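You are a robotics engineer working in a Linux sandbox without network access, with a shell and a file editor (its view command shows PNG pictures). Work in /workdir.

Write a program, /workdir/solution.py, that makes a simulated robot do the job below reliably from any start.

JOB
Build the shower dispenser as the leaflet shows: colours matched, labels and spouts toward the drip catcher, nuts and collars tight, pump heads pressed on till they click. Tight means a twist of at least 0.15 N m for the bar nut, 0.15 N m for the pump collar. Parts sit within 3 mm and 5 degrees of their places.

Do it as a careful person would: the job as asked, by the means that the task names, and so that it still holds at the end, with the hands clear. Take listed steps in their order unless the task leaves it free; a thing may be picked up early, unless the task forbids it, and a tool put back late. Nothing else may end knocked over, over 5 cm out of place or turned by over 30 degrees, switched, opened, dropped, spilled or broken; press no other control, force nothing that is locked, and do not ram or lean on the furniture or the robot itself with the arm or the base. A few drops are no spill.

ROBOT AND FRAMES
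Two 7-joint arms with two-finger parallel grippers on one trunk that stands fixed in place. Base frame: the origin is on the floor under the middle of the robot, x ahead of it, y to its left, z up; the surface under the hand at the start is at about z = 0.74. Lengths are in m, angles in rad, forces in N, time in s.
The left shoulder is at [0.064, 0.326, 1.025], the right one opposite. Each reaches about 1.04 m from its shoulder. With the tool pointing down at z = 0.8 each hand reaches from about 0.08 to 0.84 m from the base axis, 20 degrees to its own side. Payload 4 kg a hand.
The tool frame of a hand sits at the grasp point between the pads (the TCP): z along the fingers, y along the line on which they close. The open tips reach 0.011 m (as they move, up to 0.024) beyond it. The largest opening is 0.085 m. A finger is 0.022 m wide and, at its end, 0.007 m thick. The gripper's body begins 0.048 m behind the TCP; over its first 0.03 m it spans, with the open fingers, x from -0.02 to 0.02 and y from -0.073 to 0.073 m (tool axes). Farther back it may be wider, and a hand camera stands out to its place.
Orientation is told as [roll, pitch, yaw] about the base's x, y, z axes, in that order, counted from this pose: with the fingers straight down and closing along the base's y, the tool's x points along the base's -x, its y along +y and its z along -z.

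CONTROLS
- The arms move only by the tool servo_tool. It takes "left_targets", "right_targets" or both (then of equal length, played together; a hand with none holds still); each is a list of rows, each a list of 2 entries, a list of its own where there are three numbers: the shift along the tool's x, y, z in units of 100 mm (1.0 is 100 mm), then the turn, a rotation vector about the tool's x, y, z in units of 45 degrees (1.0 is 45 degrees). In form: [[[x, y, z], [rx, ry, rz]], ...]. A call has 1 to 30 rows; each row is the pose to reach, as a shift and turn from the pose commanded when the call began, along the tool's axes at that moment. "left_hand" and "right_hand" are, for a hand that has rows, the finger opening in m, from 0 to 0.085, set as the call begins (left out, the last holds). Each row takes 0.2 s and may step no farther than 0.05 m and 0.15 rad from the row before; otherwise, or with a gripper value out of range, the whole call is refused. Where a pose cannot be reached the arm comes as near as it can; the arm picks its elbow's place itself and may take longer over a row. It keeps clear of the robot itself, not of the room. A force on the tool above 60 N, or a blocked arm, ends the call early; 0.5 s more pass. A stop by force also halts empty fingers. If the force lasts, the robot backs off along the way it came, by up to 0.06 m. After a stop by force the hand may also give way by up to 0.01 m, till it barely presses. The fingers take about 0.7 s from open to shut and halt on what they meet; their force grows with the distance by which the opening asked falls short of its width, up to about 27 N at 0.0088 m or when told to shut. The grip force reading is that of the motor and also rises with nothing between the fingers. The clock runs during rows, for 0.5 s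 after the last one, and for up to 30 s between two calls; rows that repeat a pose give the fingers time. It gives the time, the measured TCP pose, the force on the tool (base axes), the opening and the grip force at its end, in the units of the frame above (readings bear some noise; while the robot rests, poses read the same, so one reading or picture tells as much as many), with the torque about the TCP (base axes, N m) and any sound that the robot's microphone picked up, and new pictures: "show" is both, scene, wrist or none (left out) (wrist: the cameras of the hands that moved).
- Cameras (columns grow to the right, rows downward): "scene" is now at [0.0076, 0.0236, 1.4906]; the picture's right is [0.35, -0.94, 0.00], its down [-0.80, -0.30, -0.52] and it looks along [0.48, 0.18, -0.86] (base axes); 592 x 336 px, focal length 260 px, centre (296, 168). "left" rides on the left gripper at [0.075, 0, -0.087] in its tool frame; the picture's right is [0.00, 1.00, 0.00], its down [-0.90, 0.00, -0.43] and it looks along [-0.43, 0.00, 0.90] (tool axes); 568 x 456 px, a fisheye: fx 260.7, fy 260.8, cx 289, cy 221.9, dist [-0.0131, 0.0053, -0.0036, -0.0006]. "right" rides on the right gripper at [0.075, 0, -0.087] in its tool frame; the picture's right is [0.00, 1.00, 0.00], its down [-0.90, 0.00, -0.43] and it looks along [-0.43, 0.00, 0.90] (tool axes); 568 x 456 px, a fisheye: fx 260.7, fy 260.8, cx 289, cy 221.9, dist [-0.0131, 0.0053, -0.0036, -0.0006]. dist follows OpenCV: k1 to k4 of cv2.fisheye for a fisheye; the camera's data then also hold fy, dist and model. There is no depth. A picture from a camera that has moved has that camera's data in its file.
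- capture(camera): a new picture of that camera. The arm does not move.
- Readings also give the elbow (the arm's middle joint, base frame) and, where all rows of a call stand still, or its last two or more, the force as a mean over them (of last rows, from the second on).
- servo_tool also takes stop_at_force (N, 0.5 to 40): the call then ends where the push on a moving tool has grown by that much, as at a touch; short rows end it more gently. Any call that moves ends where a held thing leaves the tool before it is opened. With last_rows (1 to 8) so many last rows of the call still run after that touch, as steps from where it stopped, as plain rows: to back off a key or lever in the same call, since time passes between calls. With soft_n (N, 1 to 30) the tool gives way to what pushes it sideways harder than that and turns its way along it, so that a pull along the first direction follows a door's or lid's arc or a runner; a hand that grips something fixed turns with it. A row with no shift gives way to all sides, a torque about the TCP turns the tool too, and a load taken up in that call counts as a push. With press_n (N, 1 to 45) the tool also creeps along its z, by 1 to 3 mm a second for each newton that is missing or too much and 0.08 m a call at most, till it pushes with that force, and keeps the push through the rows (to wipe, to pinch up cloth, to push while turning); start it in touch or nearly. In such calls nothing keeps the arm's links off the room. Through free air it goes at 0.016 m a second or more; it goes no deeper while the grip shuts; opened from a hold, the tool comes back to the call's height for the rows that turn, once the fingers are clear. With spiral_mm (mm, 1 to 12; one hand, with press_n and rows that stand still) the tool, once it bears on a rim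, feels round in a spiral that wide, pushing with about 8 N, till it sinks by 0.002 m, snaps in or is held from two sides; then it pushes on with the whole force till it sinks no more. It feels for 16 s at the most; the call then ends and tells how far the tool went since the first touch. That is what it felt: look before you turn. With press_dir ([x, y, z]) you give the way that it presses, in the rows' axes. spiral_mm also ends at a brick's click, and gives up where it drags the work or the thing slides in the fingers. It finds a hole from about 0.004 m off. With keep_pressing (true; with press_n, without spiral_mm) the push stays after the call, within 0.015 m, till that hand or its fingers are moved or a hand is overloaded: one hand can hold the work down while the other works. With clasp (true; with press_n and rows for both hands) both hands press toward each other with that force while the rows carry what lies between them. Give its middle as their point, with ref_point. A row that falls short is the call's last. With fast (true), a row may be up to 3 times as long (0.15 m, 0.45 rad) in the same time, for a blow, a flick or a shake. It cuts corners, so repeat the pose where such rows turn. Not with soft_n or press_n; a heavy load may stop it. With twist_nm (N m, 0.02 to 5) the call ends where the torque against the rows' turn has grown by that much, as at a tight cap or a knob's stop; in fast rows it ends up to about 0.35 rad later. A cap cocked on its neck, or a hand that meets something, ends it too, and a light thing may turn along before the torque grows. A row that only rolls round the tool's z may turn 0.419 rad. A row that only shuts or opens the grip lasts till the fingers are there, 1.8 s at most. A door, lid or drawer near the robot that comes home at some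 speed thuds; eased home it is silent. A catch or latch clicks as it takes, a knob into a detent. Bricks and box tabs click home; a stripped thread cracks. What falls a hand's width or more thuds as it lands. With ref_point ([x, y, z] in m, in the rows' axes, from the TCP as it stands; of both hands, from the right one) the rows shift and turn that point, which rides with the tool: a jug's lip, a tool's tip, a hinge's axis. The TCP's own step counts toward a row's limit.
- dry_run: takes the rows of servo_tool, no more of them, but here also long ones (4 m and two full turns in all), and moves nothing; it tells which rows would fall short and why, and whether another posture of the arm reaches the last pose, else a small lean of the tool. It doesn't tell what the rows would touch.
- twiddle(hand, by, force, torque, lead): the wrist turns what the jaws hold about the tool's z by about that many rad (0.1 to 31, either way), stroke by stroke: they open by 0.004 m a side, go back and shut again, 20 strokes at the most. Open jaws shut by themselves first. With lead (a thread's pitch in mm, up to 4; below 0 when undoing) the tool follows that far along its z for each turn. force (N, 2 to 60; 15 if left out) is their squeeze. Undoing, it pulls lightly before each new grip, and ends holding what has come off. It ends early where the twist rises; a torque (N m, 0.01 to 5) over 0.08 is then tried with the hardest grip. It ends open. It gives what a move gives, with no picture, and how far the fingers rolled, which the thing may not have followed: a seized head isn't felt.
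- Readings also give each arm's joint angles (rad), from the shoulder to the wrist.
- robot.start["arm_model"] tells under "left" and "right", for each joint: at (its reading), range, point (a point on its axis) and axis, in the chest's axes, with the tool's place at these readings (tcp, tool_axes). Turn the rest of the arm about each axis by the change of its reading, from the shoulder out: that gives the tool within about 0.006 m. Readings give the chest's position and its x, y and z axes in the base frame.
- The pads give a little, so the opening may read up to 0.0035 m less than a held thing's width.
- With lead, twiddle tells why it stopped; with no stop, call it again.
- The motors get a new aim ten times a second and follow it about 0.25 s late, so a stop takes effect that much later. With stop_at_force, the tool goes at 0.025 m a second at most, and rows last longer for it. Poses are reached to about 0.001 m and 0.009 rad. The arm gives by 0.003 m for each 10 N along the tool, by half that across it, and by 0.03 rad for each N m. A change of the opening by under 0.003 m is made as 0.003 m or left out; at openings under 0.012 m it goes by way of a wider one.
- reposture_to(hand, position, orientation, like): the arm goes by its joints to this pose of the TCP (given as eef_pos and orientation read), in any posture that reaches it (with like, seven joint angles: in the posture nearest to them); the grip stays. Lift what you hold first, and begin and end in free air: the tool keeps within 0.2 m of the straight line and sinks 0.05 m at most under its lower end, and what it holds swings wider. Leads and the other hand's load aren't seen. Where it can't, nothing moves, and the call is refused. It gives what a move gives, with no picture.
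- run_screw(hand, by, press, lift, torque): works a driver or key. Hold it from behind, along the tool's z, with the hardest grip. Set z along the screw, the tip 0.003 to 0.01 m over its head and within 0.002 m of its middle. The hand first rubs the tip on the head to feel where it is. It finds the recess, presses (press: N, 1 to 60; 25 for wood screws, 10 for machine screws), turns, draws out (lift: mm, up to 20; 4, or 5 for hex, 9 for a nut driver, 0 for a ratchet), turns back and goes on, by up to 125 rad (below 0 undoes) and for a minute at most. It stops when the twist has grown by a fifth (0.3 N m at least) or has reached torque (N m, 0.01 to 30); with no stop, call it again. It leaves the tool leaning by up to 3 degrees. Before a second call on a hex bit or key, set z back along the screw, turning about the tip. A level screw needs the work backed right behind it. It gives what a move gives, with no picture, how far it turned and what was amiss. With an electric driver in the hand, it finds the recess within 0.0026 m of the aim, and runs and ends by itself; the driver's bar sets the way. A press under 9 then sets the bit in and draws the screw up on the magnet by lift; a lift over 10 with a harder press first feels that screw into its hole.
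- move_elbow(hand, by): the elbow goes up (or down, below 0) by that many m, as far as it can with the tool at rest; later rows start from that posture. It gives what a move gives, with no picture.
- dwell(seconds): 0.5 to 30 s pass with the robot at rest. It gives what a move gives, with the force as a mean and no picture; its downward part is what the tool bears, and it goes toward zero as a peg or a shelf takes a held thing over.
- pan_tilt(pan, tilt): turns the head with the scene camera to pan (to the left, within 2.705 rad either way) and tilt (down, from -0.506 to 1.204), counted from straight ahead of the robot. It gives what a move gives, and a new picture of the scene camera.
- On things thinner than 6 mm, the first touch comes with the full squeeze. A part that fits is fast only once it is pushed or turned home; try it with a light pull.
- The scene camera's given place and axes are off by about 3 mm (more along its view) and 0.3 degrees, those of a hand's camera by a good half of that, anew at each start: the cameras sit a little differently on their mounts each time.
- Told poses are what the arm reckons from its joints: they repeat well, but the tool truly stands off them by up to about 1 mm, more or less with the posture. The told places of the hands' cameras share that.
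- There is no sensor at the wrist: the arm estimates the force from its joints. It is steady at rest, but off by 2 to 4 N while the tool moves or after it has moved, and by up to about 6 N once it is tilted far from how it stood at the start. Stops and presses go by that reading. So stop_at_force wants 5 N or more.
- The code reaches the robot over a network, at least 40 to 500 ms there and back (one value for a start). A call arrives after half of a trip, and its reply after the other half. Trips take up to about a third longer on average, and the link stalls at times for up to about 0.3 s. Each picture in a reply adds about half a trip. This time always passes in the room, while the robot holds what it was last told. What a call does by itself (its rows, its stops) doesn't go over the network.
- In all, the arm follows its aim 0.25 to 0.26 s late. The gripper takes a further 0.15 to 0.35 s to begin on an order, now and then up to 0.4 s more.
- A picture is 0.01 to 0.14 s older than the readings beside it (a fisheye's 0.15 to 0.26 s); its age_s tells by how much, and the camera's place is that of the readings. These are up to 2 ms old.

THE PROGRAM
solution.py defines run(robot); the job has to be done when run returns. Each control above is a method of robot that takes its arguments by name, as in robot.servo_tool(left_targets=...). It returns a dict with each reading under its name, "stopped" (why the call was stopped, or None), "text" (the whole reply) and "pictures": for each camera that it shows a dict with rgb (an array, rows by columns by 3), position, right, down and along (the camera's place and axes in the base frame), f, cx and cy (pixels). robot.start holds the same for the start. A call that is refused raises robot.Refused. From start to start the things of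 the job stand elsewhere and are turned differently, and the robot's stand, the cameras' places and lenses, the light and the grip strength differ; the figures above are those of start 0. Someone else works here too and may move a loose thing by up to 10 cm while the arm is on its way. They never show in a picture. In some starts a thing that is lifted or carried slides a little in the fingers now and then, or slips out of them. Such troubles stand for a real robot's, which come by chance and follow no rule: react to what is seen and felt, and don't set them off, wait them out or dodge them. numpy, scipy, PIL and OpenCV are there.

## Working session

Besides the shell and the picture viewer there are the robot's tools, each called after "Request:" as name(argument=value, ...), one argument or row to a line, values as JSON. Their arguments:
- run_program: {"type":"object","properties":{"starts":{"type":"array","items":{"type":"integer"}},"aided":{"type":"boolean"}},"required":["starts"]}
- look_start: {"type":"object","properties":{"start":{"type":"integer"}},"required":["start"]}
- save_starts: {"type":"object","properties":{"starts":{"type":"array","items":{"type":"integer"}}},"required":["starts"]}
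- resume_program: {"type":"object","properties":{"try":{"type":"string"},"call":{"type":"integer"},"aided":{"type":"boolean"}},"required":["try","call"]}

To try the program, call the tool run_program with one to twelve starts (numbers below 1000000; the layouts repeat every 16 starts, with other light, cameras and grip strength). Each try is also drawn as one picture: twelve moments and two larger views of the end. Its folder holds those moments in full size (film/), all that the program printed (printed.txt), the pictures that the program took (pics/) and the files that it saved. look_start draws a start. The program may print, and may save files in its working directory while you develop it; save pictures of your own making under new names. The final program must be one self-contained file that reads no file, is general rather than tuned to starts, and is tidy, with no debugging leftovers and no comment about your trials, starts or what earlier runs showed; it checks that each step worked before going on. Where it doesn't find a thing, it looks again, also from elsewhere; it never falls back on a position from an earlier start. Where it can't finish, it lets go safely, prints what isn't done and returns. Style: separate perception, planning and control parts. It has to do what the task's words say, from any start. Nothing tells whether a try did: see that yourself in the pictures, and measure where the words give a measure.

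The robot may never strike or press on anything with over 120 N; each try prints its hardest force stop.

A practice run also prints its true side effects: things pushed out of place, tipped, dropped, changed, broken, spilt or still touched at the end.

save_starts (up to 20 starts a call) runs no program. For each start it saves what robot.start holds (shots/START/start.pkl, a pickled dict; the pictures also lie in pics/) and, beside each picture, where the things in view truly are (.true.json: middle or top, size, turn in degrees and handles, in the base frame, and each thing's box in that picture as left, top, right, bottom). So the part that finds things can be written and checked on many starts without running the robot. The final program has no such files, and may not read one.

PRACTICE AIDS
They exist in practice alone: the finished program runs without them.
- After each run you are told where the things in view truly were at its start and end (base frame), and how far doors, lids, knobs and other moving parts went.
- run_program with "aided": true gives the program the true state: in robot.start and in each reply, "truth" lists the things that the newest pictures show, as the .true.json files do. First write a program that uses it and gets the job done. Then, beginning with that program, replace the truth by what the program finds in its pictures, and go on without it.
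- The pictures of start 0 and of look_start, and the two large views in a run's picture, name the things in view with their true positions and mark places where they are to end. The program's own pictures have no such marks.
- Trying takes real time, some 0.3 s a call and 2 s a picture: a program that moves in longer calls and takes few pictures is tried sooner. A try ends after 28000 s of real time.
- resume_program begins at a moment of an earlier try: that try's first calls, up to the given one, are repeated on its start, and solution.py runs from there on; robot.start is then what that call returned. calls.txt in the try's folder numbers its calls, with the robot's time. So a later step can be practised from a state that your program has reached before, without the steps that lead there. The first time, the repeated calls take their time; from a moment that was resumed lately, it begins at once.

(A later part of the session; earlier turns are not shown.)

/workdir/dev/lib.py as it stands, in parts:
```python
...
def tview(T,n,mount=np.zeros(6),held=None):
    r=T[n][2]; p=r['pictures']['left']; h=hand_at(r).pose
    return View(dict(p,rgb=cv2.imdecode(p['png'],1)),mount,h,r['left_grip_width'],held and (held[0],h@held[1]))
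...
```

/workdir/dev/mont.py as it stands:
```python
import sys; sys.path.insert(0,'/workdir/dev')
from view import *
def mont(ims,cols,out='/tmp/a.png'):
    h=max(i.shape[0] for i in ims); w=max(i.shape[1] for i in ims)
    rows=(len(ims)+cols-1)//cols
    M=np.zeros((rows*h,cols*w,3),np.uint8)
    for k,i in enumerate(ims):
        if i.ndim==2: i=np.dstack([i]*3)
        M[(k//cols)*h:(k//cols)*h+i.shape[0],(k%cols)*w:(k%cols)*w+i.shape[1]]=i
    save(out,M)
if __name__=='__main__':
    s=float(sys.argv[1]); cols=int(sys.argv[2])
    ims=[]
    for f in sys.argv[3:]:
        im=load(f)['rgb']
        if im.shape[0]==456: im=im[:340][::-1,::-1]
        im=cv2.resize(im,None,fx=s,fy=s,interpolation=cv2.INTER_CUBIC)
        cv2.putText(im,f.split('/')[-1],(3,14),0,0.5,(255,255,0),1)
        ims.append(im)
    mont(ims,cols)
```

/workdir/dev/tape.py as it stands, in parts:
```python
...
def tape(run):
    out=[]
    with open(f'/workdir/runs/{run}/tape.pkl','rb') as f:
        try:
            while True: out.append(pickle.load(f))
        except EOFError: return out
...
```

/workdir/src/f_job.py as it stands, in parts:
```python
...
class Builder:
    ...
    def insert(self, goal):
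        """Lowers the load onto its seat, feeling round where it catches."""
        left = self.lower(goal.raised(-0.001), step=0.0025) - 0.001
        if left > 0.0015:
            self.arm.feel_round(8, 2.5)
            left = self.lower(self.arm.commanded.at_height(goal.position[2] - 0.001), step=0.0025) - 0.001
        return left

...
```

```bash
cd /workdir; cat dev/lib.py dev/tape.py dev/show.py dev/replay.py dev/py; ls dev runs | head -80; ls start0/pics
```

```text
import sys,pickle,time,glob; sys.path.insert(0,'/workdir/dev')
for _f in sorted(glob.glob('/workdir/src/[a-f]_*.py')): exec(compile(open(_f).read(),_f,'exec'))
np.set_printoptions(suppress=True,linewidth=200,precision=4)
import mont as _m
def data(s,mount=np.zeros(6)):
    d=pickle.load(open(glob.glob(f'/workdir/runs/*_start{s}/data.pkl')[0],'rb')); V={}
    for l in d['log']: V.setdefault(l['tag'],[]).append(View(l['pic'],mount,frame(l['p'],l['axes']),l['w']))
    return V,d['truth']
def draw(view,shape,pose,half=None,scale=4,in_hand=False,text='',gamma=0.7):
    t=Trace(view,shape,pose,in_hand); c=t.pixels.mean(0) if len(t.pixels) else view.project(pose[:3,3])
    half=half or int(np.abs(t.pixels-c).max()+12); 
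    M=np.array([[scale,0,-(c[0]-half)*scale],[0,scale,-(c[1]-half)*scale]],float)
    im=cv2.warpAffine((np.clip(view.rgb/255,0,1)**gamma*255).astype(np.uint8),M,(int(2*half*scale),)*2,flags=cv2.INTER_CUBIC)
    for p,w in zip(t.pixels,t.weights/t.edges[:,SHARE]*.002): cv2.circle(im,tuple(((M[:,:2]@p+M[:,2])*16).astype(int)),16,(255,0,0) if w>.9 else (255,255,0) if w>.35 else (255,0,255),-1,cv2.LINE_AA,4)
    cv2.putText(im,text,(3,14),0,0.5,(255,255,255),3); cv2.putText(im,text,(3,14),0,0.5,(0,0,0),1); return im
def truth_pose(t):
    n=t['name']; y=np.radians(t['yaw']); c=np.array(t['centre'])
    if 'stand' in n: return upright(at_height(c+0.027*heading(y+np.pi/2),TABLE),y)
    if 'head' in n: return upright(at_height(c+0.0195*heading(y+np.pi/2),TRAY),y)
    return upright(at_height(c,t['foot_top_z'][0]),y)
def caldata(s):
    V,T=data(s); st=[truth_pose(t) for t in T if 'stand' in t['name']][0]
    m,p=calibrate(V['cal'],st)
    for vs in V.values():
        for v in vs: v.remount(m)
    return V,T,m,p,st
from tape import tape
def hand_at(r):
    a,b,c=r['left_orientation']; return Hand(np.array(r['left_eef_pos']),c,b,a)
def tview(T,n,mount=np.zeros(6),held=None):
    r=T[n][2]; p=r['pictures']['left']; h=hand_at(r).pose
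    return View(dict(p,rgb=cv2.imdecode(p['png'],1)),mount,h,r['left_grip_width'],held and (held[0],h@held[1]))
def mm(v): return np.round(np.asarray(v)*1000,1)
import sys,pickle,numpy as np
np.set_printoptions(suppress=True,linewidth=200,precision=4)
def tape(run):
    out=[]
    with open(f'/workdir/runs/{run}/tape.pkl','rb') as f:
        try:
            while True: out.append(pickle.load(f))
        except EOFError: return out
if __name__=='__main__':
    T=tape(sys.argv[1])
    for n in range(int(sys.argv[2]),min(int(sys.argv[3])+1,len(T))):
        name,kw,r=T[n]; k={a:b for a,b in kw.items() if 'targets' not in a}
        print(n,f"{r['t']:.1f}",name[:5],len(kw.get('left_targets',[])),*(f'{a[:6]}={b}' if not isinstance(b,float) else f'{a[:6]}={b:.3f}' for a,b in k.items()),np.array(r['left_eef_pos']),np.round(r['left_orientation'][1:],2),'w',r['left_grip_width'],'F',np.array(r['left_ft_force']),r.get('heard') or '',(r['stopped'] or '')[:70].replace('(left hand)','').replace('stopped in ',''))
        if len(sys.argv)>4:
            for t in r.get('truth') or []:
                if sys.argv[4] in t['name']: print('      ',t['name'],t['centre'],t['yaw'],t['tilt'],t['foot_top_z'])
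# dev/py dev/show.py RUN scale cols [crop x0,y0,x1,y1] calls...
import sys,cv2,numpy as np,mont
from tape import tape
run,s,cols,*rest=sys.argv[1:]; crop=(0,0,568,380)
if ',' in rest[0]: crop=tuple(map(int,rest.pop(0).split(',')))
T=tape(run); ims=[]
for n in rest:
    if ':' in n: run,n=n.split(':'); T=tape(run)
    n=int(n)
    while not T[n][2]['pictures']: n+=1
    im=cv2.imdecode(T[n][2]['pictures']['left']['png'],1)[crop[1]:crop[3],crop[0]:crop[2]]
    im=cv2.resize(((im/255)**.75*255).astype(np.uint8),None,fx=float(s),fy=float(s),interpolation=cv2.INTER_CUBIC); cv2.putText(im,str(n),(3,14),0,0.5,(255,255,0),1); ims.append(im)
mont.mont(ims,int(cols))
from lib import *
exec(open('/workdir/dev/hooks.py').read()); RESUME=None
if __name__=='__main__': run(None,'/workdir/runs/'+sys.argv[1])
#!/bin/bash
PYTHONPATH=$PYTHONPATH:/workdir/dev exec python3 "$@"
dev:
base.py
build
cal.pkl
cal0.py
hooks.py
lib.py
mont.py
py
replay.py
show.py
t_offsets.py
t_survey.py
tape.py
view.py

runs:
002_start1
003_start0
004_start4
005_start4
006_start0
007_start4
008_start4
009_start4
010_start4
011_start4
012_start4
013_start4
014_start4
015_start4
016_start16
016_start17
016_start18
016_start19
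016_start20
016_start21
016_start22
016_start23
016_start24
016_start25
016_start26
016_start27
017_start4
018_start4
019_start4
020_start4
021_start1
021_start4
000_left.json
000_left.png
000_right.json
000_right.png
000_scene.json
000_scene.png
```

View /workdir/start0/pics/000_left.png

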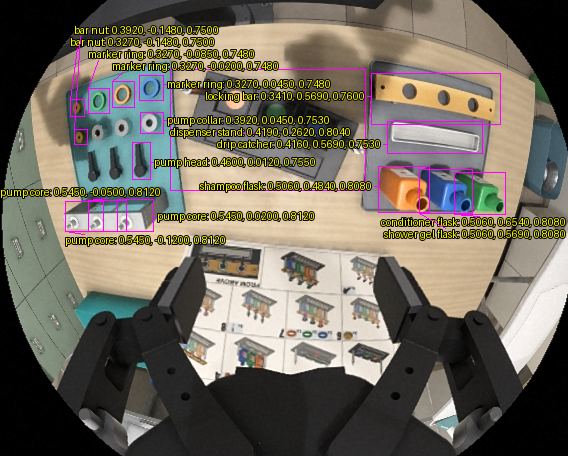

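```bash
cd /workdir; ls runs/020_start4; cat runs/020_start4/printed.txt | cut -c1-200; python3 - <<'E'
import pickle,sys
sys.path.insert(0,'dev')
from tape import tape
T=tape('020_start4')
print(T[30][2]['text'])
for t in T[0][2]['truth']: print(t)
E
```

```text
calls.txt
film
film.png
pics
printed.txt
solution.py
tape.pkl
[29 102s] mount [-0.4  0.8  0.8 -1.1  3.2 -3.2] stand [0.4876 0.2135 0.74  ] -90.7
[29 102s] STEP middle drip catcher cpu 34
[37 125s]    at [0.4142 0.5192 0.744 ] yaw 90 tilt 0 free z 0.7435 score 0.93
[40 130s]    picked w 0.0340 yaw-mid 1.18 pitch -0.00 dev [-0.5 -0.2 -0.1]
[45 146s]    in hand 0.89 seen 0.57 [-0.3  0.6  2.6] [ 0.  -2.7  0.1]
[45 146s]    in hand 0.86 seen 0.59 [-0.1  0.6  2.7] [ 0.  -2.7  0.1]
[45 146s]    seat [0.4236 0.2143 0.752 ] guide [0. 0. 0.] [ 0.  0.  score 0.86 seen 0.59 stand yaw -90.7
[48 150s]    inserted left 1.3 dev [ 0.6 -0.   1.3] F [-1.8 -1.7  1.6] pitch 0.06
[51 155s]    measured [3.4 0.3 2. ] [0. 0. 0.] score 0.98
[51 155s] STEP orange flask cpu 36
[58 173s]    at [0.5041 0.4342 0.744 ] yaw -90 tilt 0 free z 0.7438 score 0.84
[61 181s]    picked w 0.0500 yaw-mid 1.34 pitch -0.00 dev [-0.   0.1  0.2]
[66 193s]    in hand 0.67 seen 0.13 [-0.2 -0.5 -0.1] [ 0.  -1.   0.6]
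[66 193s]    in hand 0.77 seen 0.13 [-8.  -0.6 -0.2] [0.  5.4 0.3]
[66 193s]    seat [0.4887 0.2857 0.752 ] guide [-0.1  0.   0. ] [ 0 score 0.97 seen 1.00 stand yaw -91.0
[70 204s]    ~ servo_tool None stopped in row 2 (left hand): it sank and bears again, or is held from two sides; the commanded pose is now the measured one
[70 204s]    ~spiral {'stopped': 'stopped in row 2 (left hand): it sank and bears again, or is held from two sides; the commanded pose is now the measured one', 't': 203.9, "left joints allow a turn a
[71 205s]    inserted left 0.4 dev [ 0.8 -2.9  0.4] F [-4.7 -0.4  3.2] pitch 0.01
[74 210s]    measured [0.6 0.1 0.7] [0.  0.  0.5] score 0.82
[74 210s] STEP green flask cpu 39
[81 226s]    at [0.5043 0.6043 0.744 ] yaw -90 tilt 0 free z 0.7444 score 0.81
[84 234s]    picked w 0.0500 yaw-mid 1.02 pitch -0.00 dev [-0.2  0.1  0.3]
[89 247s]    in hand 0.59 seen 0.12 [-0.4 -0.6 -0.2] [ 0.  -1.2  0.1]
[89 247s]    in hand 0.55 seen 0.12 [ 0.2 -0.2 -0.7] [ 0.  -1.7  0.1]
[89 247s]    seat [0.4877 0.2139 0.752 ] guide [-1.2  0.3  0. ] [0. score 0.81 seen 1.00 stand yaw -91.1
[93 258s]    ~ servo_tool None stopped in row 2 (left hand): it sank and bears again, or is held from two sides; the commanded pose is now the measured one
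[93 258s]    ~spiral {'stopped': 'stopped in row 2 (left hand): it sank and bears again, or is held from two sides; the commanded pose is now the measured one', 't': 257.8, "left joints allow a turn a
[94 259s]    inserted left 0.2 dev [ 0.7 -2.1  0.2] F [-3.4 -1.2  1.7] pitch 0.00
[97 264s]    measured [0.1 0.3 0.1] [0.  0.  0.5] score 0.74
[97 264s] STEP blue flask cpu 41
[102 279s]    at [0.5041 0.5194 0.744 ] yaw -90 tilt 0 free z 0.7434 score 0.84
[105 286s]    picked w 0.0500 yaw-mid 1.17 pitch 0.00 dev [-0.2 -0.1 -0.3]
[110 300s]    in hand 0.27 seen 0.16 [2.8 0.  0.1] [ 0.  -0.3  0.1]
[110 300s]    in hand 0.52 seen 0.28 [0.4 0.1 8.2] [ 0.  -3.9  0.6]
[110 300s]    seat [0.4864 0.1418 0.752 ] guide [-0.2  0.2  0. ] [0. score 0.84 seen 1.00 stand yaw -91.1
[114 321s]    ~spiral {'stopped': None, 't': 321.2, "left joints allow a turn about the tool's z of": [6.109, -1.92], 'the left tool went since the first touch': [0.0021, -0.0045, -0.0031]}
[115 322s]    inserted left 9.6 dev [ 2.  -5.   9.6] F [-3.9 -0.7  0.3] pitch 0.07
Trying again: the flask doesn't go onto its seat.
[115 322s] STEP blue flask cpu 43
[120 335s]    in hand 0.52 seen 0.28 [-0.7 -0.  -0. ] [-0.   0.2  0.5]
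[120 335s]    in hand 0.63 seen 0.25 [-1.1 -0.5 -0.9] [-0.   1.8  0.1]
[120 335s]    seat [0.4867 0.1417 0.752 ] guide [-0.1 -0.1  0. ] [0. score 0.89 seen 1.00 stand yaw -90.8
[124 356s]    ~spiral {'stopped': None, 't': 356.5, "left joints allow a turn about the tool's z of": [6.109, -2.094], 'the left tool went since the first touch': [-0.002, -0.0001, -0.0025]}
[125 358s]    inserted left 11.7 dev [-1.5 -0.2 11.7] F [-1.3 -1.1 -0.4] pitch 0.02
Trying again: the flask doesn't go onto its seat.
[125 358s] STEP blue flask cpu 44
[130 370s]    in hand 0.68 seen 0.25 [ 0.1 -0.3  0.4] [ 0.   0.5 -0.3]
[130 370s]    in hand 0.69 seen 0.26 [-0.2 -0.2  0.7] [ 0.   0.7 -0.2]
[130 370s]    seat [0.4868 0.1419 0.752 ] guide [-0.1 -0.   0. ] [ 0 score 0.87 seen 1.00 stand yaw -90.8
[134 381s]    ~ servo_tool None stopped in row 2 (left hand): it sank and bears again, or is held from two sides; the commanded pose is now the measured one
[134 381s]    ~spiral {'stopped': 'stopped in row 2 (left hand): it sank and bears again, or is held from two sides; the commanded pose is now the measured one', 't': 380.9, "left joints allow a turn 
[135 382s]    inserted left -0.5 dev [ 0.9 -3.9 -0.5] F [-1.6 -1.9  2.1] pitch 0.02
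[138 388s]    measured [ 0.3  0.1 -0.1] [0.  0.  0.5] score 0.79
[138 388s] STEP middle bar cpu 45
[142 402s]    at [0.3392 0.5193 0.756 ] yaw 90 tilt 0 free z 0.7556 score 0.93
[145 407s]    picked w 0.0440 yaw-mid 0.97 pitch -0.00 dev [0.2 0.7 0.1]
[147 413s]    ~ servo_tool None stopped in row 21 (left hand): the held thing left the tool; the commanded pose is now the measured one
Trying again: the bar slipped out of the fingers.
[147 413s] STEP middle bar cpu 47
[150 418s]    not sighted bar 0.24 0.79
[153 424s]    not sighted bar 0.15 0.93
[153 424s]    found bar  [0.3475 0.336  0.749 ] 56 0 0.82
[157 437s]    at [0.347  0.3359 0.7489] yaw 55 tilt 0 free z 0.7489 score 0.72
[160 442s]    picked w 0.0440 yaw-mid 0.95 pitch 0.00 dev [ 0.8 -0.2  0.1]
[163 451s]    in hand 0.84 seen 0.41 [0.8 0.7 1.3] [-0.   2.8  0.2]
[163 451s]    in hand 0.84 seen 0.42 [0.8 0.7 1.5] [-0.   3.   0.2]
[163 451s]    seat [0.4887 0.2135 0.849 ] guide [0. 0. 0.] [0. 0. 0. score 0.84 seen 0.42 stand yaw -90.7
[165 455s]    inserted left 0.1 dev [-0.4 -0.1  0.1] F [-4.7  0.7  1.1] pitch -0.05
[168 460s]    measured [ 0.   0.2 -0.2] [0. 0. 0.] score 0.76
[168 460s] STEP left nut cpu 50
[172 475s]    at [ 0.3338 -0.1906  0.744 ] yaw 0 tilt 0 free z 0.7439 score 0.90
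[175 480s]    picked w 0.0233 yaw-mid 0.04 pitch 0.00 dev [ 0.8 -0.5  0.7]
[178 489s]    in hand 0.70 seen 0.52 [-1.2 -0.4 -0. ] [-0.   0.1  0. ]
[178 489s]    in hand 0.77 seen 0.55 [-5.  -0.3  5. ] [-0.  -4.1  0. ]
[178 489s]    seat [0.4903 0.3349 0.863 ] guide [0.2 0.5 0. ] [0. 0. score 0.63 seen 1.00 stand yaw -90.6
[182 494s]    inserted left -0.2 dev [-0.6  0.8 -0.2] F [-3.8  1.3  2.6] pitch 0.00
[185 499s]    measured [ 0.  -0.2  0.2] [ 0.  0. -0.] score 0.76
[188 566s]    twiddle (16.406, False) [0.4902 0.336  0.8859]
[189 637s]    twiddle (15.708, False) [0.4907 0.336  0.8838]
[190 676s]    ~ twiddle None the twist at the wrist rose to the torque asked for
[190 676s]    twiddle (5.62, True) [0.4903 0.3362 0.8828]
[192 679s]    measured [ 0.2 -0.5 -0.3] [0. 0. 0.] score 0.75
[192 679s] STEP right nut cpu 54
[196 693s]    at [ 0.3986 -0.1873  0.744 ] yaw 0 tilt 0 free z 0.7445 score 0.91
[199 698s]    picked w 0.0233 yaw-mid -0.58 pitch 0.00 dev [ 0.7 -0.2  0.3]
[202 704s]    in hand 0.62 seen 0.53 [-0.   1.1  0.1] [ 0.   0.3 -0. ]
[202 704s]    in hand 0.69 seen 0.56 [-4.1  1.   5.5] [-0. -4.  0.]
[202 704s]    seat [0.4868 0.0908 0.863 ] guide [-0.1  0.5  0. ] [0. score 0.64 seen 1.00 stand yaw -90.8
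[204 707s]    inserted left 0.1 dev [-0.6  0.2  0.1] F [-4.2  2.1  1.9] pitch -0.00
[207 712s]    measured [-0.5 -0.4 -0.1] [ 0.  0. -0.] score 0.77
[210 779s]    twiddle (16.232, False) [0.4866 0.0922 0.8864]
[211 850s]    twiddle (15.708, False) [0.487  0.0923 0.8835]
[212 890s]    ~ twiddle None the twist at the wrist rose to the torque asked for
[212 890s]    twiddle (5.445, True) [0.4868 0.0922 0.883 ]
[214 893s]    measured [-0.3 -0.2 -0.6] [0. 0. 0.] score 0.73
[214 893s] STEP orange ring cpu 56
Trying again: the ring has moved.
[219 908s] STEP orange ring cpu 58
[221 912s]    not sighted ring 0.08 0.92
[224 917s]    not sighted ring 0.15 0.88
[224 917s]    found ring orange [ 0.3474 -0.0857  0.7445] 0 0 0.97
[229 931s]    at [ 0.3477 -0.0852  0.744 ] yaw 0 tilt 0 free z 0.7448 score 0.94
[232 936s]    picked w 0.0359 yaw-mid -1.13 pitch -0.00 dev [ 0.  -0.   0.3]
[235 945s]    in hand 0.74 seen 0.66 [-1.6 -0.  -0.1] [-0.  -0.3 -0. ]
[235 945s]    in hand 0.74 seen 0.66 [-1.6 -0.  -0. ] [-0.  -0.4 -0. ]
[235 945s]    seat [0.4887 0.2854 0.857 ] guide [ 0.3 -0.2  0. ] [0. score 0.73 seen 0.74 stand yaw -90.3
[238 950s]    inserted left 0.2 dev [-0.2 -0.1  0.2] F [-2.6  0.   4.3] pitch 0.00
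[241 955s]    measured [-0.1 -0.6 -0.5] [0. 0. 0.] score 0.68
[241 955s] STEP green ring cpu 61
[246 970s]    at [ 0.3305 -0.1274  0.744 ] yaw 0 tilt 0 free z 0.7443 score 0.90
[249 975s]    picked w 0.0366 yaw-mid 0.25 pitch 0.00 dev [ 0.2  0.  -0.1]
[252 982s]    in hand 0.67 seen 0.66 [ 0.2  0.9 -0. ] [-0.  0. -0.]
[252 982s]    in hand 0.67 seen 0.67 [ 0.3  0.9 -0.2] [-0.   0.2 -0. ]
[252 982s]    seat [0.4884 0.213  0.857 ] guide [-0.1  0.1  0. ] [ 0 score 0.76 seen 0.74 stand yaw -90.8
[254 986s]    inserted left 0.0 dev [-0.3 -0.4  0. ] F [-4.  -1.   4.1] pitch 0.00
[257 992s]    measured [ 0.3  0.  -0.5] [ 0.  0. -0.] score 0.73
[257 992s] STEP blue ring cpu 64
[262 1006s]    at [0.3241 0.0025 0.744 ] yaw 0 tilt 0 free z 0.7447 score 0.93
[265 1010s]    picked w 0.0366 yaw-mid 0.11 pitch -0.00 dev [-0.2  0.   0.3]
[268 1016s]    in hand 0.73 seen 0.66 [ 0.3  0.9 -0.2] [ 0.  -0.4  0. ]
[268 1016s]    in hand 0.74 seen 0.67 [ 0.7  0.8 -0.8] [0.  0.1 0. ]
[268 1016s]    seat [0.4875 0.1412 0.857 ] guide [-0.1  0.3 -0. ] [ 0 score 0.79 seen 0.74 stand yaw -90.8
[271 1022s]    inserted left 0.1 dev [-0.1 -0.   0.1] F [-3.8  0.2  2.8] pitch 0.01
[274 1027s]    measured [-0.1  0.1 -0.5] [0. 0. 0.] score 0.77
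[274 1027s] STEP left pump core cpu 66
[276 1033s]    at [ 0.5466 -0.0817  0.748 ] yaw 93 tilt 0 free z 0.7485 score 0.66
[279 1039s]    picked w 0.0133 yaw-mid -0.04 pitch 0.00 dev [0.4 0.1 0.5]
[281 1042s]    ~ servo_tool thud stopped in row 7 (left hand): the held thing left the tool; the commanded pose is now the measured one
Trying again: the pump core slipped out of the fingers.
[281 1042s] STEP left pump core cpu 69
[282 1046s]    not sighted pump core 0.18 0.84
[285 1051s]    not sighted pump core 0.18 0.91
[285 1051s]    found pump core  None
[295 1079s]    found pump core  None
Trying again: the arm fell short.
[305 1105s] STEP left pump core cpu 77
[306 1111s]    not sighted pump core 0.16 0.85
[309 1117s]    not sighted pump core 0.16 0.89
[309 1117s]    found pump core  None
Trying again: the arm fell short.
[310 1122s] STEP left pump core cpu 80
Trying again: the arm fell short.
[311 1124s] STEP left pump core cpu 80
Stopped: the arm fell short. Not done: left pump core, middle pump core, right pump core, left collar, middle collar, right collar, left pump head, middle pump head, right pump head.
[313 1126s] END cpu 81
t: 104.0
left_eef_pos: [0.5173, 0.2108, 0.9165]
left_orientation: [-0.002, 0.454, -0.016]
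left_ft_force: [-2.1, -0.7, -2.6]
left_torque: [0.14, -0.05, 0.05]
left_grip_width: 0.02
left_gripper_force: 0.1
left_joint angles: [-0.157, 0.997, -0.89, 1.082, 0.475, 1.731, 2.543]
left_elbow: [0.4051, 0.393, 1.2571]
right_eef_pos: [0.2508, -0.5797, 1.1506]
right_orientation: [0.0, 0.0, -0.002]
right_ft_force: [0.3, 1.5, -0.2]
right_torque: [-0.24, 0.03, 0.03]
right_grip_width: 0.0851
right_gripper_force: 0.0
right_joint angles: [-1.843, 0.782, -2.11, 1.503, 0.724, 1.991, 3.06]
right_elbow: [-0.0329, -0.608, 1.3269]
left joints allow a turn about the tool's z of: [0.873, -6.283]
chest position: [0.0, 0.0001, 1.0247]
chest axes: [[1.0, 0.0, 0.0], [0.0, 1.0, 0.0], [0.0, 0.0, 1.0]]
head pan, tilt: [0.412, 0.956]
{'name': 'dispenser stand', 'centre': [0.461, 0.215, 0.804], 'size': [0.274, 0.126, 0.129], 'yaw': -91.0, 'tilt': 0, 'foot_top_z': [0.74, 0.869]}
{'name': 'drip catcher', 'centre': [0.415, 0.52, 0.753], 'size': [0.2, 0.034, 0.018], 'yaw': -90.0, 'tilt': 0, 'foot_top_z': [0.744, 0.762]}
{'name': 'locking bar', 'centre': [0.34, 0.52, 0.76], 'size': [0.268, 0.044, 0.008], 'yaw': -90.0, 'tilt': 0, 'foot_top_z': [0.756, 0.764]}
{'name': 'shampoo flask', 'centre': [0.505, 0.435, 0.808], 'size': [0.05, 0.05, 0.128], 'yaw': -90.0, 'tilt': 0, 'foot_top_z': [0.744, 0.872]}
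{'name': 'marker ring', 'centre': [0.328, -0.062, 0.748], 'size': [0.036, 0.036, 0.008], 'yaw': -87.0, 'tilt': 0, 'foot_top_z': [0.744, 0.752]}
{'name': 'pump core', 'centre': [0.544, -0.011, 0.812], 'size': [0.025, 0.025, 0.129], 'yaw': -87.0, 'tilt': 0, 'foot_top_z': [0.748, 0.877]}
{'name': 'conditioner flask', 'centre': [0.505, 0.605, 0.808], 'size': [0.05, 0.05, 0.128], 'yaw': -90.0, 'tilt': 0, 'foot_top_z': [0.744, 0.872]}
{'name': 'marker ring', 'centre': [0.332, -0.127, 0.748], 'size': [0.036, 0.036, 0.008], 'yaw': -87.0, 'tilt': 0, 'foot_top_z': [0.744, 0.752]}
{'name': 'pump core', 'centre': [0.548, -0.081, 0.812], 'size': [0.025, 0.025, 0.129], 'yaw': -87.0, 'tilt': 0, 'foot_top_z': [0.748, 0.877]}
{'name': 'shower gel flask', 'centre': [0.505, 0.52, 0.808], 'size': [0.05, 0.05, 0.128], 'yaw': -90.0, 'tilt': 0, 'foot_top_z': [0.744, 0.872]}
{'name': 'marker ring', 'centre': [0.325, 0.003, 0.748], 'size': [0.036, 0.036, 0.008], 'yaw': -87.0, 'tilt': 0, 'foot_top_z': [0.744, 0.752]}
{'name': 'pump core', 'centre': [0.551, -0.151, 0.812], 'size': [0.025, 0.025, 0.129], 'yaw': -87.0, 'tilt': 0, 'foot_top_z': [0.748, 0.877]}
{'name': 'bar nut', 'centre': [0.335, -0.19, 0.75], 'size': [0.023, 0.023, 0.013], 'yaw': -87.0, 'tilt': 0, 'foot_top_z': [0.744, 0.757]}
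{'name': 'bar nut', 'centre': [0.4, -0.187, 0.75], 'size': [0.023, 0.023, 0.013], 'yaw': -87.0, 'tilt': 0, 'foot_top_z': [0.744, 0.757]}
{'name': 'pump collar', 'centre': [0.39, 0.006, 0.753], 'size': [0.032, 0.032, 0.018], 'yaw': -87.0, 'tilt': 0, 'foot_top_z': [0.744, 0.762]}
{'name': 'pump head', 'centre': [0.459, -0.023, 0.755], 'size': [0.025, 0.064, 0.024], 'yaw': -87.0, 'tilt': 3, 'foot_top_z': [0.742, 0.769]}
```

```bash
cd /workdir; python3 - <<'E'
import sys,numpy as np
sys.path.insert(0,'dev')
from tape import tape
T=tape('020_start4')
for n in list(range(0,30,1))+list(range(146,160))+list(range(280,313)):
    name,kw,r=T[n]
    print(n,name[:5],np.round(r['left_eef_pos'],2),np.round(r['left_orientation'][1:],2),np.round(r['left_joint angles'],2),np.round(r['left_elbow'],2),(r['stopped'] or '')[:50])
print(T[0][2]['arm_model']['left'])
E
```

```text
0 start [0.41 0.21 1.13] [0. 0.] [-0.11  0.16 -0.52  1.43  0.08  1.57  2.74] [0.12 0.34 1.44] 
1 servo [0.41 0.21 1.13] [0. 0.] [-0.11  0.16 -0.52  1.43  0.08  1.57  2.74] [0.12 0.34 1.44] 
2 servo [0.41 0.21 1.13] [0. 0.] [-0.11  0.16 -0.52  1.43  0.08  1.57  2.74] [0.12 0.34 1.44] 
3 servo [0.36 0.72 1.02] [0.   1.57] [-0.83  0.46  0.13  1.35 -0.06  1.34  2.54] [0.18 0.47 1.4 ] 
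4 servo [0.36 0.5  1.02] [-0.    1.57] [-0.52  0.12  0.    1.82  0.    1.2   2.09] [0.1  0.36 1.44] 
5 servo [0.36 0.28 1.02] [-0.    1.57] [-0.13  0.04 -0.3   1.92  0.02  1.19  1.39] [0.07 0.34 1.44] 
6 servo [0.36 0.06 1.02] [-0.    1.57] [ 0.34  0.3  -0.52  1.63  0.16  1.25  0.68] [0.18 0.3  1.43] 
7 servo [ 0.36 -0.16  1.02] [-0.    1.57] [ 0.82  0.72 -0.47  0.97  0.31  1.52  0.37] [0.25 0.13 1.34] 
8 servo [ 0.52 -0.08  1.02] [0.   1.57] [ 0.58  0.84 -0.44  0.72  0.32  1.63  0.7 ] [0.32 0.16 1.31] 
9 servo [0.52 0.12 1.02] [0.   1.57] [ 0.13  0.55 -0.52  1.28  0.26  1.39  0.94] [0.28 0.31 1.39] 
10 servo [0.52 0.32 1.02] [0.   1.57] [-0.3   0.43 -0.49  1.45  0.2   1.32  1.37] [0.22 0.39 1.41] 
11 servo [0.52 0.52 1.02] [0.   1.57] [-0.65  0.51 -0.42  1.31  0.21  1.36  1.8 ] [0.22 0.46 1.39] 
12 servo [0.52 0.72 1.02] [0.   1.57] [-0.84  0.78 -0.36  0.81  0.25  1.58  2.15] [0.25 0.55 1.32] 
13 servo [0.41 0.21 0.93] [-0.    3.12] [ 0.52  0.29  0.26  1.93 -0.1   0.93 -0.19] [0.17 0.27 1.43] 
14 servo [0.41 0.21 0.91] [-0.    3.12] [ 0.52  0.32  0.26  1.96 -0.11  0.88 -0.18] [0.18 0.27 1.42] 
15 servo [0.41 0.21 0.8 ] [-0.    3.12] [ 0.45  0.55  0.18  2.09 -0.2   0.52 -0.1 ] [0.26 0.24 1.38] 
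16 servo [0.41 0.21 0.8 ] [-0.    3.12] [ 0.45  0.55  0.18  2.09 -0.2   0.52 -0.1 ] [0.26 0.24 1.38] 
17 servo [0.41 0.21 0.92] [0.   3.12] [ 0.51  0.31  0.24  1.96 -0.1   0.89 -0.19] [0.18 0.27 1.43] 
18 servo [0.46 0.21 0.92] [0.45 3.13] [ 0.76  0.21  0.41  2.25  0.25  0.28 -0.58] [0.13 0.27 1.44] 
19 servo [0.46 0.21 0.9 ] [0.45 3.13] [ 0.75  0.25  0.41  2.28  0.25  0.21 -0.59] [0.14 0.26 1.43] 
20 servo [0.46 0.21 0.9 ] [0.45 3.13] [ 0.75  0.25  0.41  2.28  0.25  0.21 -0.59] [0.14 0.26 1.43] 
21 servo [0.46 0.21 0.92] [0.45 3.13] [ 0.76  0.21  0.41  2.25  0.25  0.28 -0.58] [0.13 0.27 1.44] 
22 servo [0.56 0.21 0.93] [-0.   -0.02] [-0.26  0.77 -0.92  1.41  0.62  1.27  2.44] [0.34 0.41 1.33] 
23 servo [0.56 0.21 0.91] [-0.   -0.02] [-0.26  0.79 -0.91  1.44  0.64  1.23  2.43] [0.34 0.41 1.32] 
24 servo [0.56 0.21 0.8 ] [ 0.   -0.02] [-0.21  0.94 -0.8   1.56  0.77  0.99  2.33] [0.39 0.41 1.28] 
25 servo [0.56 0.21 0.8 ] [ 0.   -0.02] [-0.21  0.93 -0.8   1.56  0.77  0.99  2.33] [0.39 0.41 1.28] 
26 servo [0.56 0.21 0.92] [ 0.   -0.02] [-0.26  0.79 -0.92  1.43  0.64  1.24  2.43] [0.34 0.41 1.32] 
27 servo [0.52 0.21 0.92] [ 0.45 -0.01] [-0.16  1.   -0.89  1.09  0.48  1.73  2.54] [0.4  0.39 1.26] 
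28 servo [0.52 0.21 0.9 ] [ 0.46 -0.01] [-0.16  1.02 -0.88  1.1   0.48  1.7   2.54] [0.41 0.4  1.25] 
29 servo [0.52 0.21 0.9 ] [ 0.45 -0.01] [-0.16  1.02 -0.88  1.1   0.48  1.7   2.54] [0.41 0.39 1.25] 
146 servo [0.34 0.52 0.92] [-0.   -1.57] [-0.91  0.27 -0.38  2.04  0.13  0.85 -1.11] [0.12 0.42 1.43] 
147 servo [0.42 0.32 0.91] [-0.    1.98] [-0.74  0.51 -1.08  1.97  0.55  0.99  0.56] [0.2  0.47 1.39] stopped in row 21 (left hand): the held thing left
148 servo [0.34 0.32 0.91] [0.   3.12] [-0.7   0.22 -0.84  2.18  0.23  0.82 -0.26] [0.12 0.39 1.44] 
149 servo [0.34 0.32 0.91] [0.   3.12] [-0.72  0.24 -0.87  2.19  0.25  0.81 -0.29] [0.13 0.4  1.44] 
150 servo [0.34 0.32 0.91] [0.   3.12] [-0.72  0.24 -0.87  2.19  0.25  0.81 -0.29] [0.13 0.4  1.44] 
151 servo [0.34 0.27 0.99] [-0.    2.93] [-0.72  0.09 -0.98  2.    0.08  1.09 -0.09] [0.08 0.36 1.44] 
152 servo [0.39 0.32 0.99] [-0.    3.11] [-0.72  0.22 -0.87  1.89  0.18  1.12 -0.19] [0.12 0.39 1.44] 
153 servo [0.34 0.38 0.99] [ 0.   -2.97] [-0.93  0.06 -0.78  2.01  0.05  1.09 -0.05] [0.07 0.35 1.44] 
154 servo [0.27 0.33 0.91] [ 0.   -3.12] [-0.86  0.01 -0.83  2.37  0.02  0.76  0.  ] [0.05 0.34 1.45] 
155 servo [0.35 0.34 0.91] [-0.   -2.17] [-0.63  0.22 -0.7   2.18  0.19  0.81 -1.16] [0.13 0.39 1.44] 
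156 servo [0.35 0.34 0.79] [ 0.   -2.17] [-0.33  0.51 -0.4   2.35  0.57  0.36 -1.53] [0.25 0.4  1.39] 
157 servo [0.35 0.34 0.79] [ 0.   -2.17] [-0.33  0.51 -0.4   2.35  0.57  0.36 -1.53] [0.25 0.4  1.39] 
158 servo [0.35 0.34 0.79] [ 0.   -2.17] [-0.33  0.51 -0.4   2.35  0.57  0.36 -1.53] [0.25 0.4  1.39] 
159 servo [0.35 0.34 0.77] [ 0.   -2.17] [-0.26  0.56 -0.31  2.36  0.62  0.29 -1.58] [0.27 0.39 1.38] 
280 servo [ 0.55 -0.08  0.95] [-0.   2.4] [ 0.63  0.89 -0.2   0.78  0.16  1.48 -0.03] [0.33 0.14 1.29] 
281 servo [0.46 0.16 0.95] [0.   2.87] [ 0.32  0.4  -0.12  1.68  0.05  1.06 -0.18] [0.22 0.28 1.41] stopped in row 7 (left hand): the held thing left 
282 servo [0.46 0.   0.91] [0.   2.46] [ 0.55  0.63 -0.22  1.44  0.14  1.1  -0.12] [0.27 0.21 1.37] 
283 servo [ 0.45 -0.02  0.99] [0.   2.41] [ 0.59  0.56 -0.25  1.29  0.13  1.3  -0.1 ] [0.25 0.21 1.38] 
284 servo [0.52 0.   0.99] [0.   2.52] [ 0.52  0.67 -0.2   1.09  0.13  1.39 -0.08] [0.29 0.2  1.35] 
285 servo [0.52 0.08 0.99] [-0.    2.64] [ 0.39  0.56 -0.18  1.28  0.09  1.31 -0.07] [0.27 0.25 1.38] 
286 servo [0.36 0.72 1.02] [0.   1.57] [-0.96  0.46 -0.06  1.34  0.03  1.34  2.47] [0.16 0.49 1.4 ] 
287 servo [0.36 0.5  1.02] [0.   1.57] [-0.68  0.13 -0.18  1.81  0.02  1.2   2.06] [0.1  0.37 1.44] 
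288 servo [0.36 0.28 1.02] [0.   1.57] [-0.29  0.04 -0.47  1.91  0.02  1.19  1.39] [0.07 0.34 1.44] 
289 servo [0.36 0.06 1.02] [0.   1.57] [ 0.22  0.33 -0.68  1.63  0.22  1.26  0.62] [0.19 0.31 1.42] 
290 servo [ 0.36 -0.16  1.02] [0.   1.57] [ 0.77  0.74 -0.59  0.97  0.38  1.53  0.32] [0.26 0.14 1.34] 
291 servo [ 0.52 -0.08  1.02] [0.   1.57] [ 0.55  0.85 -0.55  0.72  0.4   1.64  0.67] [0.33 0.17 1.3 ] 
292 servo [0.52 0.12 1.02] [0.   1.57] [ 0.06  0.57 -0.64  1.28  0.33  1.4   0.89] [0.28 0.32 1.38] 
293 servo [0.52 0.32 1.02] [0.   1.57] [-0.41  0.46 -0.66  1.44  0.28  1.33  1.3 ] [0.23 0.41 1.4 ] 
294 servo [0.52 0.52 1.02] [0.   1.57] [-0.74  0.54 -0.6   1.31  0.3   1.38  1.73] [0.21 0.48 1.39] 
295 servo [0.52 0.72 1.02] [0.   1.57] [-0.9   0.81 -0.55  0.8   0.38  1.61  2.09] [0.24 0.57 1.32] 
296 servo [0.3  0.8  1.02] [0.   1.57] [-1.4   0.61 -0.57  1.18  0.32  1.43  2.44] [0.09 0.57 1.37] 
297 servo [0.3  0.58 1.02] [0.   1.57] [-1.41  0.18 -0.71  1.79  0.12  1.21  2.24] [0.06 0.4  1.44] 
298 servo [0.3  0.36 1.02] [0.   1.57] [-1.28 -0.2  -0.93  2.04 -0.18  1.23  1.99] [0.03 0.25 1.44] 
299 servo [0.3  0.14 1.02] [0.   1.57] [-1.27 -0.47 -1.4   1.89 -0.48  1.36  1.57] [-0.01  0.15  1.4 ] 
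300 servo [ 0.3  -0.08  1.02] [0.   1.57] [-1.48 -0.68 -1.89  1.39 -0.64  1.52  1.11] [0.02 0.06 1.35] 
301 servo [0.46 0.   1.02] [0.   1.57] [-1.94 -0.74 -1.96  1.22 -0.68  1.58  1.42] [0.15 0.06 1.33] 
302 servo [0.46 0.2  1.02] [0.   1.57] [-2.09 -0.54 -1.88  1.57 -0.52  1.41  1.82] [0.16 0.13 1.38] 
303 servo [0.46 0.4  1.02] [0.   1.57] [-2.55 -0.49 -1.91  1.61 -0.47  1.38  2.27] [0.22 0.21 1.39] 
304 servo [0.46 0.6  1.02] [-0.01  1.57] [-3.06 -0.91 -1.49  1.37 -0.93  1.74  2.95] [0.4  0.29 1.28] 
305 servo [0.46 0.6  1.02] [-0.01  1.57] [-3.06 -0.91 -1.49  1.37 -0.93  1.74  2.95] [0.4  0.29 1.28] 
306 servo [ 0.47 -0.13  0.91] [-0.   2.3] [-1.89 -1.24 -1.51  0.98 -1.32  1.81  0.6 ] [ 0.18 -0.05  1.16] 
307 servo [ 0.45 -0.15  0.99] [0.   2.26] [-1.91 -1.11 -1.56  0.79 -1.24  1.9   0.5 ] [ 0.18 -0.03  1.21] 
308 servo [ 0.54 -0.15  0.99] [0.15 2.36] [-2.05 -1.12 -1.58  0.72 -1.32  1.76  0.43] [ 0.23 -0.01  1.2 ] 
309 servo [ 0.54 -0.06  0.99] [0.   2.47] [-2.11 -1.11 -1.57  0.8  -1.23  1.89  0.5 ] [ 0.25 -0.    1.21] 
310 servo [0.39 0.61 1.02] [-0.   1.7] [-3.06 -0.8  -1.51  1.55 -0.8   1.63  2.96] [0.36 0.29 1.31] 
311 servo [0.39 0.61 1.02] [-0.    1.69] [-3.06 -0.8  -1.52  1.55 -0.8   1.62  2.97] [0.36 0.3  1.31] 
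312 servo [0.39 0.61 1.02] [-0.01  1.69] [-3.06 -0.8  -1.51  1.55 -0.8   1.62  2.97] [0.36 0.29 1.31] 
{'at': [-0.10838, 0.15603, -0.51924, 1.43309, 0.07714, 1.57289, 2.73615], 'range': [[-3.05433, 3.05433], [-2.19911, 2.19911], [-3.05433, 3.05433], [0.03491, 2.53073], [-3.05433, 3.05433], [-2.04204, 2.04204], [-3.05433, 3.05433]], 'point': [[0.06, 0.33, -0.1284], [0.0594, 0.3353, 0.0], [0.0912, 0.3452, 0.2078], [0.1213, 0.3429, 0.4161], [0.3103, 0.2549, 0.417], [0.4076, 0.2129, 0.4172], [0.4075, 0.2128, 0.2498]], 'axis': [[0.0, 0.0, -1.0], [-0.1082, 0.9941, 0.0], [0.1546, 0.0168, 0.9878], [0.3934, 0.9161, -0.0772], [0.9189, -0.3944, 0.002], [0.3944, 0.9189, -0.0001], [-0.0001, -0.0001, -1.0]], 'slides': [False, False, False, False, False, False, False], 'tcp': [0.4075, 0.2127, 0.1077], 'tool_axes': [[-1.0, 0.0001, 0.0001], [0.0001, 1.0, -0.0001], [-0.0001, -0.0001, -1.0]]}
```

```bash
cd /workdir; cat /tmp/t8.py; cat runs/021_start4/solution.py | tail -40; cat runs/021_start4/printed.txt | cut -c1-150 | tail -30
```

```text
from lib import *
def cal2(groups,pose):
    marks=[]
    for g,views in enumerate(groups):
      for view in views:
        view.remount(np.zeros(6))
        own=fit([view],DOTS,pose,np.diag([0.008,0.008,0.005,0,0,0.03])[[0,1,2,5]]); tr=Trace(view,DOTS,own.pose); o,t=tr.nearest_edges(2.0)
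        marks.append((g,tr,tr.pixels+o[:,None]*tr.across,np.sqrt(tr.weights*t)))
    def misfit(x):
        e=[x[:6]/.002,x[10:]/np.tile([.0005,.0005,.0003,.002,.002],len(groups))]
        for g,tr,px,t in marks:
            tr.view.remount(x[:6]); r=tr.edges[:,POINT]+x[9]*tr.edges[:,OUTWARD]; own=np.r_[x[10+5*g:15+5*g],0]
            m=tr.view.project(carry(nudged(pose,np.array([x[6],x[7],0,0,0,x[8]])+own),r)); e.append(t*np.sum((m-px)*tr.across,1)/.5)
        return np.concatenate(e)
    f=least_squares(misfit,np.zeros(10+5*len(groups)),loss='soft_l1',x_scale=.001); C=np.linalg.inv(f.jac.T@f.jac)
    print('  ',mm(f.x[:6]),'+-',mm(np.sqrt(np.diag(C))[:6]),'res',np.median(np.abs(f.fun)).round(2),mm(f.x[6:10]),mm(f.x[10:]).tolist()); return f.x[:6]
for run in ('021_start4','021_start1'):
    T=tape(run); N=[n for n in range(1,len(T)) if T[n][2]['pictures']]; V=[tview(T,n) for n in N]
    st=[truth_pose(t) for t in T[N[0]][2]['truth'] if 'stand' in t['name']][0]; print(run,[np.round(T[n][2]['left_joint angles'][:3],2).tolist() for n in N[1:9]])
    print('  ',mm(calibrate(V[1:],st)[0]))
    m=cal2([V[1:5],V[5:9]],st); m=cal2([V[1:5],V[5:9],V[9:11]],st); cal2([V[1:5]+V[9:11],V[5:9]],st); cal2([V[1:5:2],V[5:9:2],V[9:11]],st);cal2([V[2:5:2],V[6:9:2],V[9:11]],st)
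T=tape('020_start4'); V=[tview(T,n) for n in (13,16,20,22,25,29)]; st=[truth_pose(t) for t in T[13][2]['truth'] if 'stand' in t['name']][0]; print(mm(calibrate(V,st)[0]))
spy(globals(), 'discover', lambda r, plan, t, o: (r is None or TAPE.n > 20) and say('   found', t.kind.name, t.colour or '', r and f'{r.pose[:3,3]} {np.degrees(yaw_of(r.pose)):.0f} {np.degrees(tilt_of(r.pose)):.0f} {r.score:.2f}'))
spy(globals(), 'sighted', lambda r, views, t, pose, reach: r is None and reach != 0.003 and say('   not sighted', t.kind.name, f"{LAST['fit'].score:.2f} {LAST['fit'].seen:.2f}"))
spy(Builder, 'calibrate', lambda r, b: say('mount', mm(b.mount), 'stand', b.stand.position, np.degrees(yaw_of(b.stand.pose)).round(1)))
before(Builder, 'install', lambda b, step: say('STEP', step, f'cpu {time.process_time():.0f}'))
spy(Builder, 'pick', lambda r, b, t, step: say(f'   picked w {b.arm.width:.4f} yaw-mid {b.arm.hand.yaw - b.reach.middle_yaw(b.arm.hand.position):.2f} pitch {b.arm.hand.pitch:.2f} dev', mm(b.arm.hand.position - b.arm.commanded.position)))
spy(Builder, 'true_seat', lambda r, b, step, views: say(f"   seat {r[:3,3]} guide {dpose(b.seat(step), r)[:20]} score {LAST['fit'].score:.2f} seen {LAST['fit'].seen:.2f} stand yaw {np.degrees(yaw_of(b.stand.pose)):.1f}"))
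spy(Builder, 'insert', lambda r, b, goal: say(f'   inserted left {r*1000:.1f} dev', mm(b.arm.hand.position - goal.position), 'F', b.arm.force, f'pitch {b.arm.hand.pitch:.2f}'))
spy(Builder, 'measure', lambda r, b, step, *a: say(f"   measured {dpose(LAST['start'], LAST['fit'].pose)} score {LAST['fit'].score:.2f}"))
spy(Arm, 'twiddle', lambda r, a, *x: say('   twiddle', r, a.hand.position))
_run = run
def run(robot, old=None, upto=None):
    global TAPE
    cv2.setNumThreads(1)
    if robot and RESUME: old, upto = RESUME
    TAPE = Tape(robot, old, upto)
    try: _run(TAPE)
    except Exception: print(traceback.format_exc())
    say('END', f'cpu {time.process_time():.0f}')
RESUME = None
def _run(robot):
    b=Builder(robot); a=b.arm
    right=Arm(robot,'right'); right.move(right.hand.at_height(1.15)); right.move(right.hand.at((0.25,-0.58,1.15))); a.unwind()
    b.look(Hand(np.array([.42,.3,1.02]),np.pi/2))
    t=[t for t in TAPE.truth if 'stand' in t['name']][0]; y=np.radians(t['yaw']); c=at_height(np.array(t['centre'])+0.027*heading(y+np.pi/2),TABLE)
    b.stand.pose=upright(c,y); mid=b.reach.middle_yaw(c); y0=mid+wrap(y+np.pi/4-mid+np.pi/4,np.pi/2)-np.pi/4-np.pi/2
    b.travel(Hand(at_height(c,.95),y0))
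    for z,ks in ((.95,range(4)),(.81,range(3,-1,-1))):
        for k in ks: b.look(Hand(at_height(c,z),y0+k*np.pi/2),near=True)
    b.move(Hand(at_height(c,.95),y0))
    ya=mid+wrap(y+np.pi/2-mid,np.pi)
    for d in (-.08,.08): b.look(Hand(at_height(c+d*heading(y)-.06*heading(ya+np.pi),.91),ya))
    rng=np.random.default_rng(1); out=[]
    for k in range(18):
        p=np.array([rng.uniform(.38,.58),rng.uniform(.05,.4),.92]); h=Hand(p,b.reach.middle_yaw(p)+rng.uniform(-1.3,1.3)); e=[]
        a.move(h.at(p+rng.normal(0,.0007,3)+UP*.035)); a.move(h.raised(.012)); e.append(a.hand.position-p); c=np.zeros(3); gain=(0,1,.7)[k%3]
        for dz in (.009,.006,.003):
            c=c-gain*e[-1]*(1,1,0); a.move(h.at(p+c+UP*dz),step=.0025); e.append(a.hand.position-p)
        a.move(h.at(p+c-UP*.005),step=.0025,stop_at_force=6); e.append(a.hand.position-p); out.append(np.hypot(*np.array(e)[:,:2].T))
    out=np.array(out)
    for g in range(3): print(g,mm(np.sqrt((out[g::3]**2).mean(0))*10)/10,mm(out[g::3].max(0)))
0 [0.38 0.38 0.42 0.35 0.3 ] [0.6 0.7 0.6 0.6 0.5]
1 [0.6  0.59 0.6  0.61 0.64] [1.  0.8 1.2 1.1 1. ]
2 [0.47 0.69 0.47 0.33 0.48] [0.6 1.  0.6 0.5 0.8]
[123 184s] END cpu 2
```

```bash
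cd /workdir; cat > /tmp/t9.py <<'E'
from lib import *
import mont
T=tape('020_start4'); ims=[]
for n in (45,66,110,163,178,235):
    v=tview(T,n); im=(np.clip(v.rgb/255,0,1)**.6*255).astype(np.uint8).copy()
    cs,_=cv2.findContours(v.beside_hand.astype(np.uint8),cv2.RETR_LIST,cv2.CHAIN_APPROX_NONE); cv2.drawContours(im,cs,-1,(255,0,0),1)
    ims.append(cv2.resize(im[130:456,120:460],None,fx=1.6,fy=1.6,interpolation=cv2.INTER_CUBIC))
mont.mont(ims,3)
E
dev/py /tmp/t9.py
```

```text
(no output)
```

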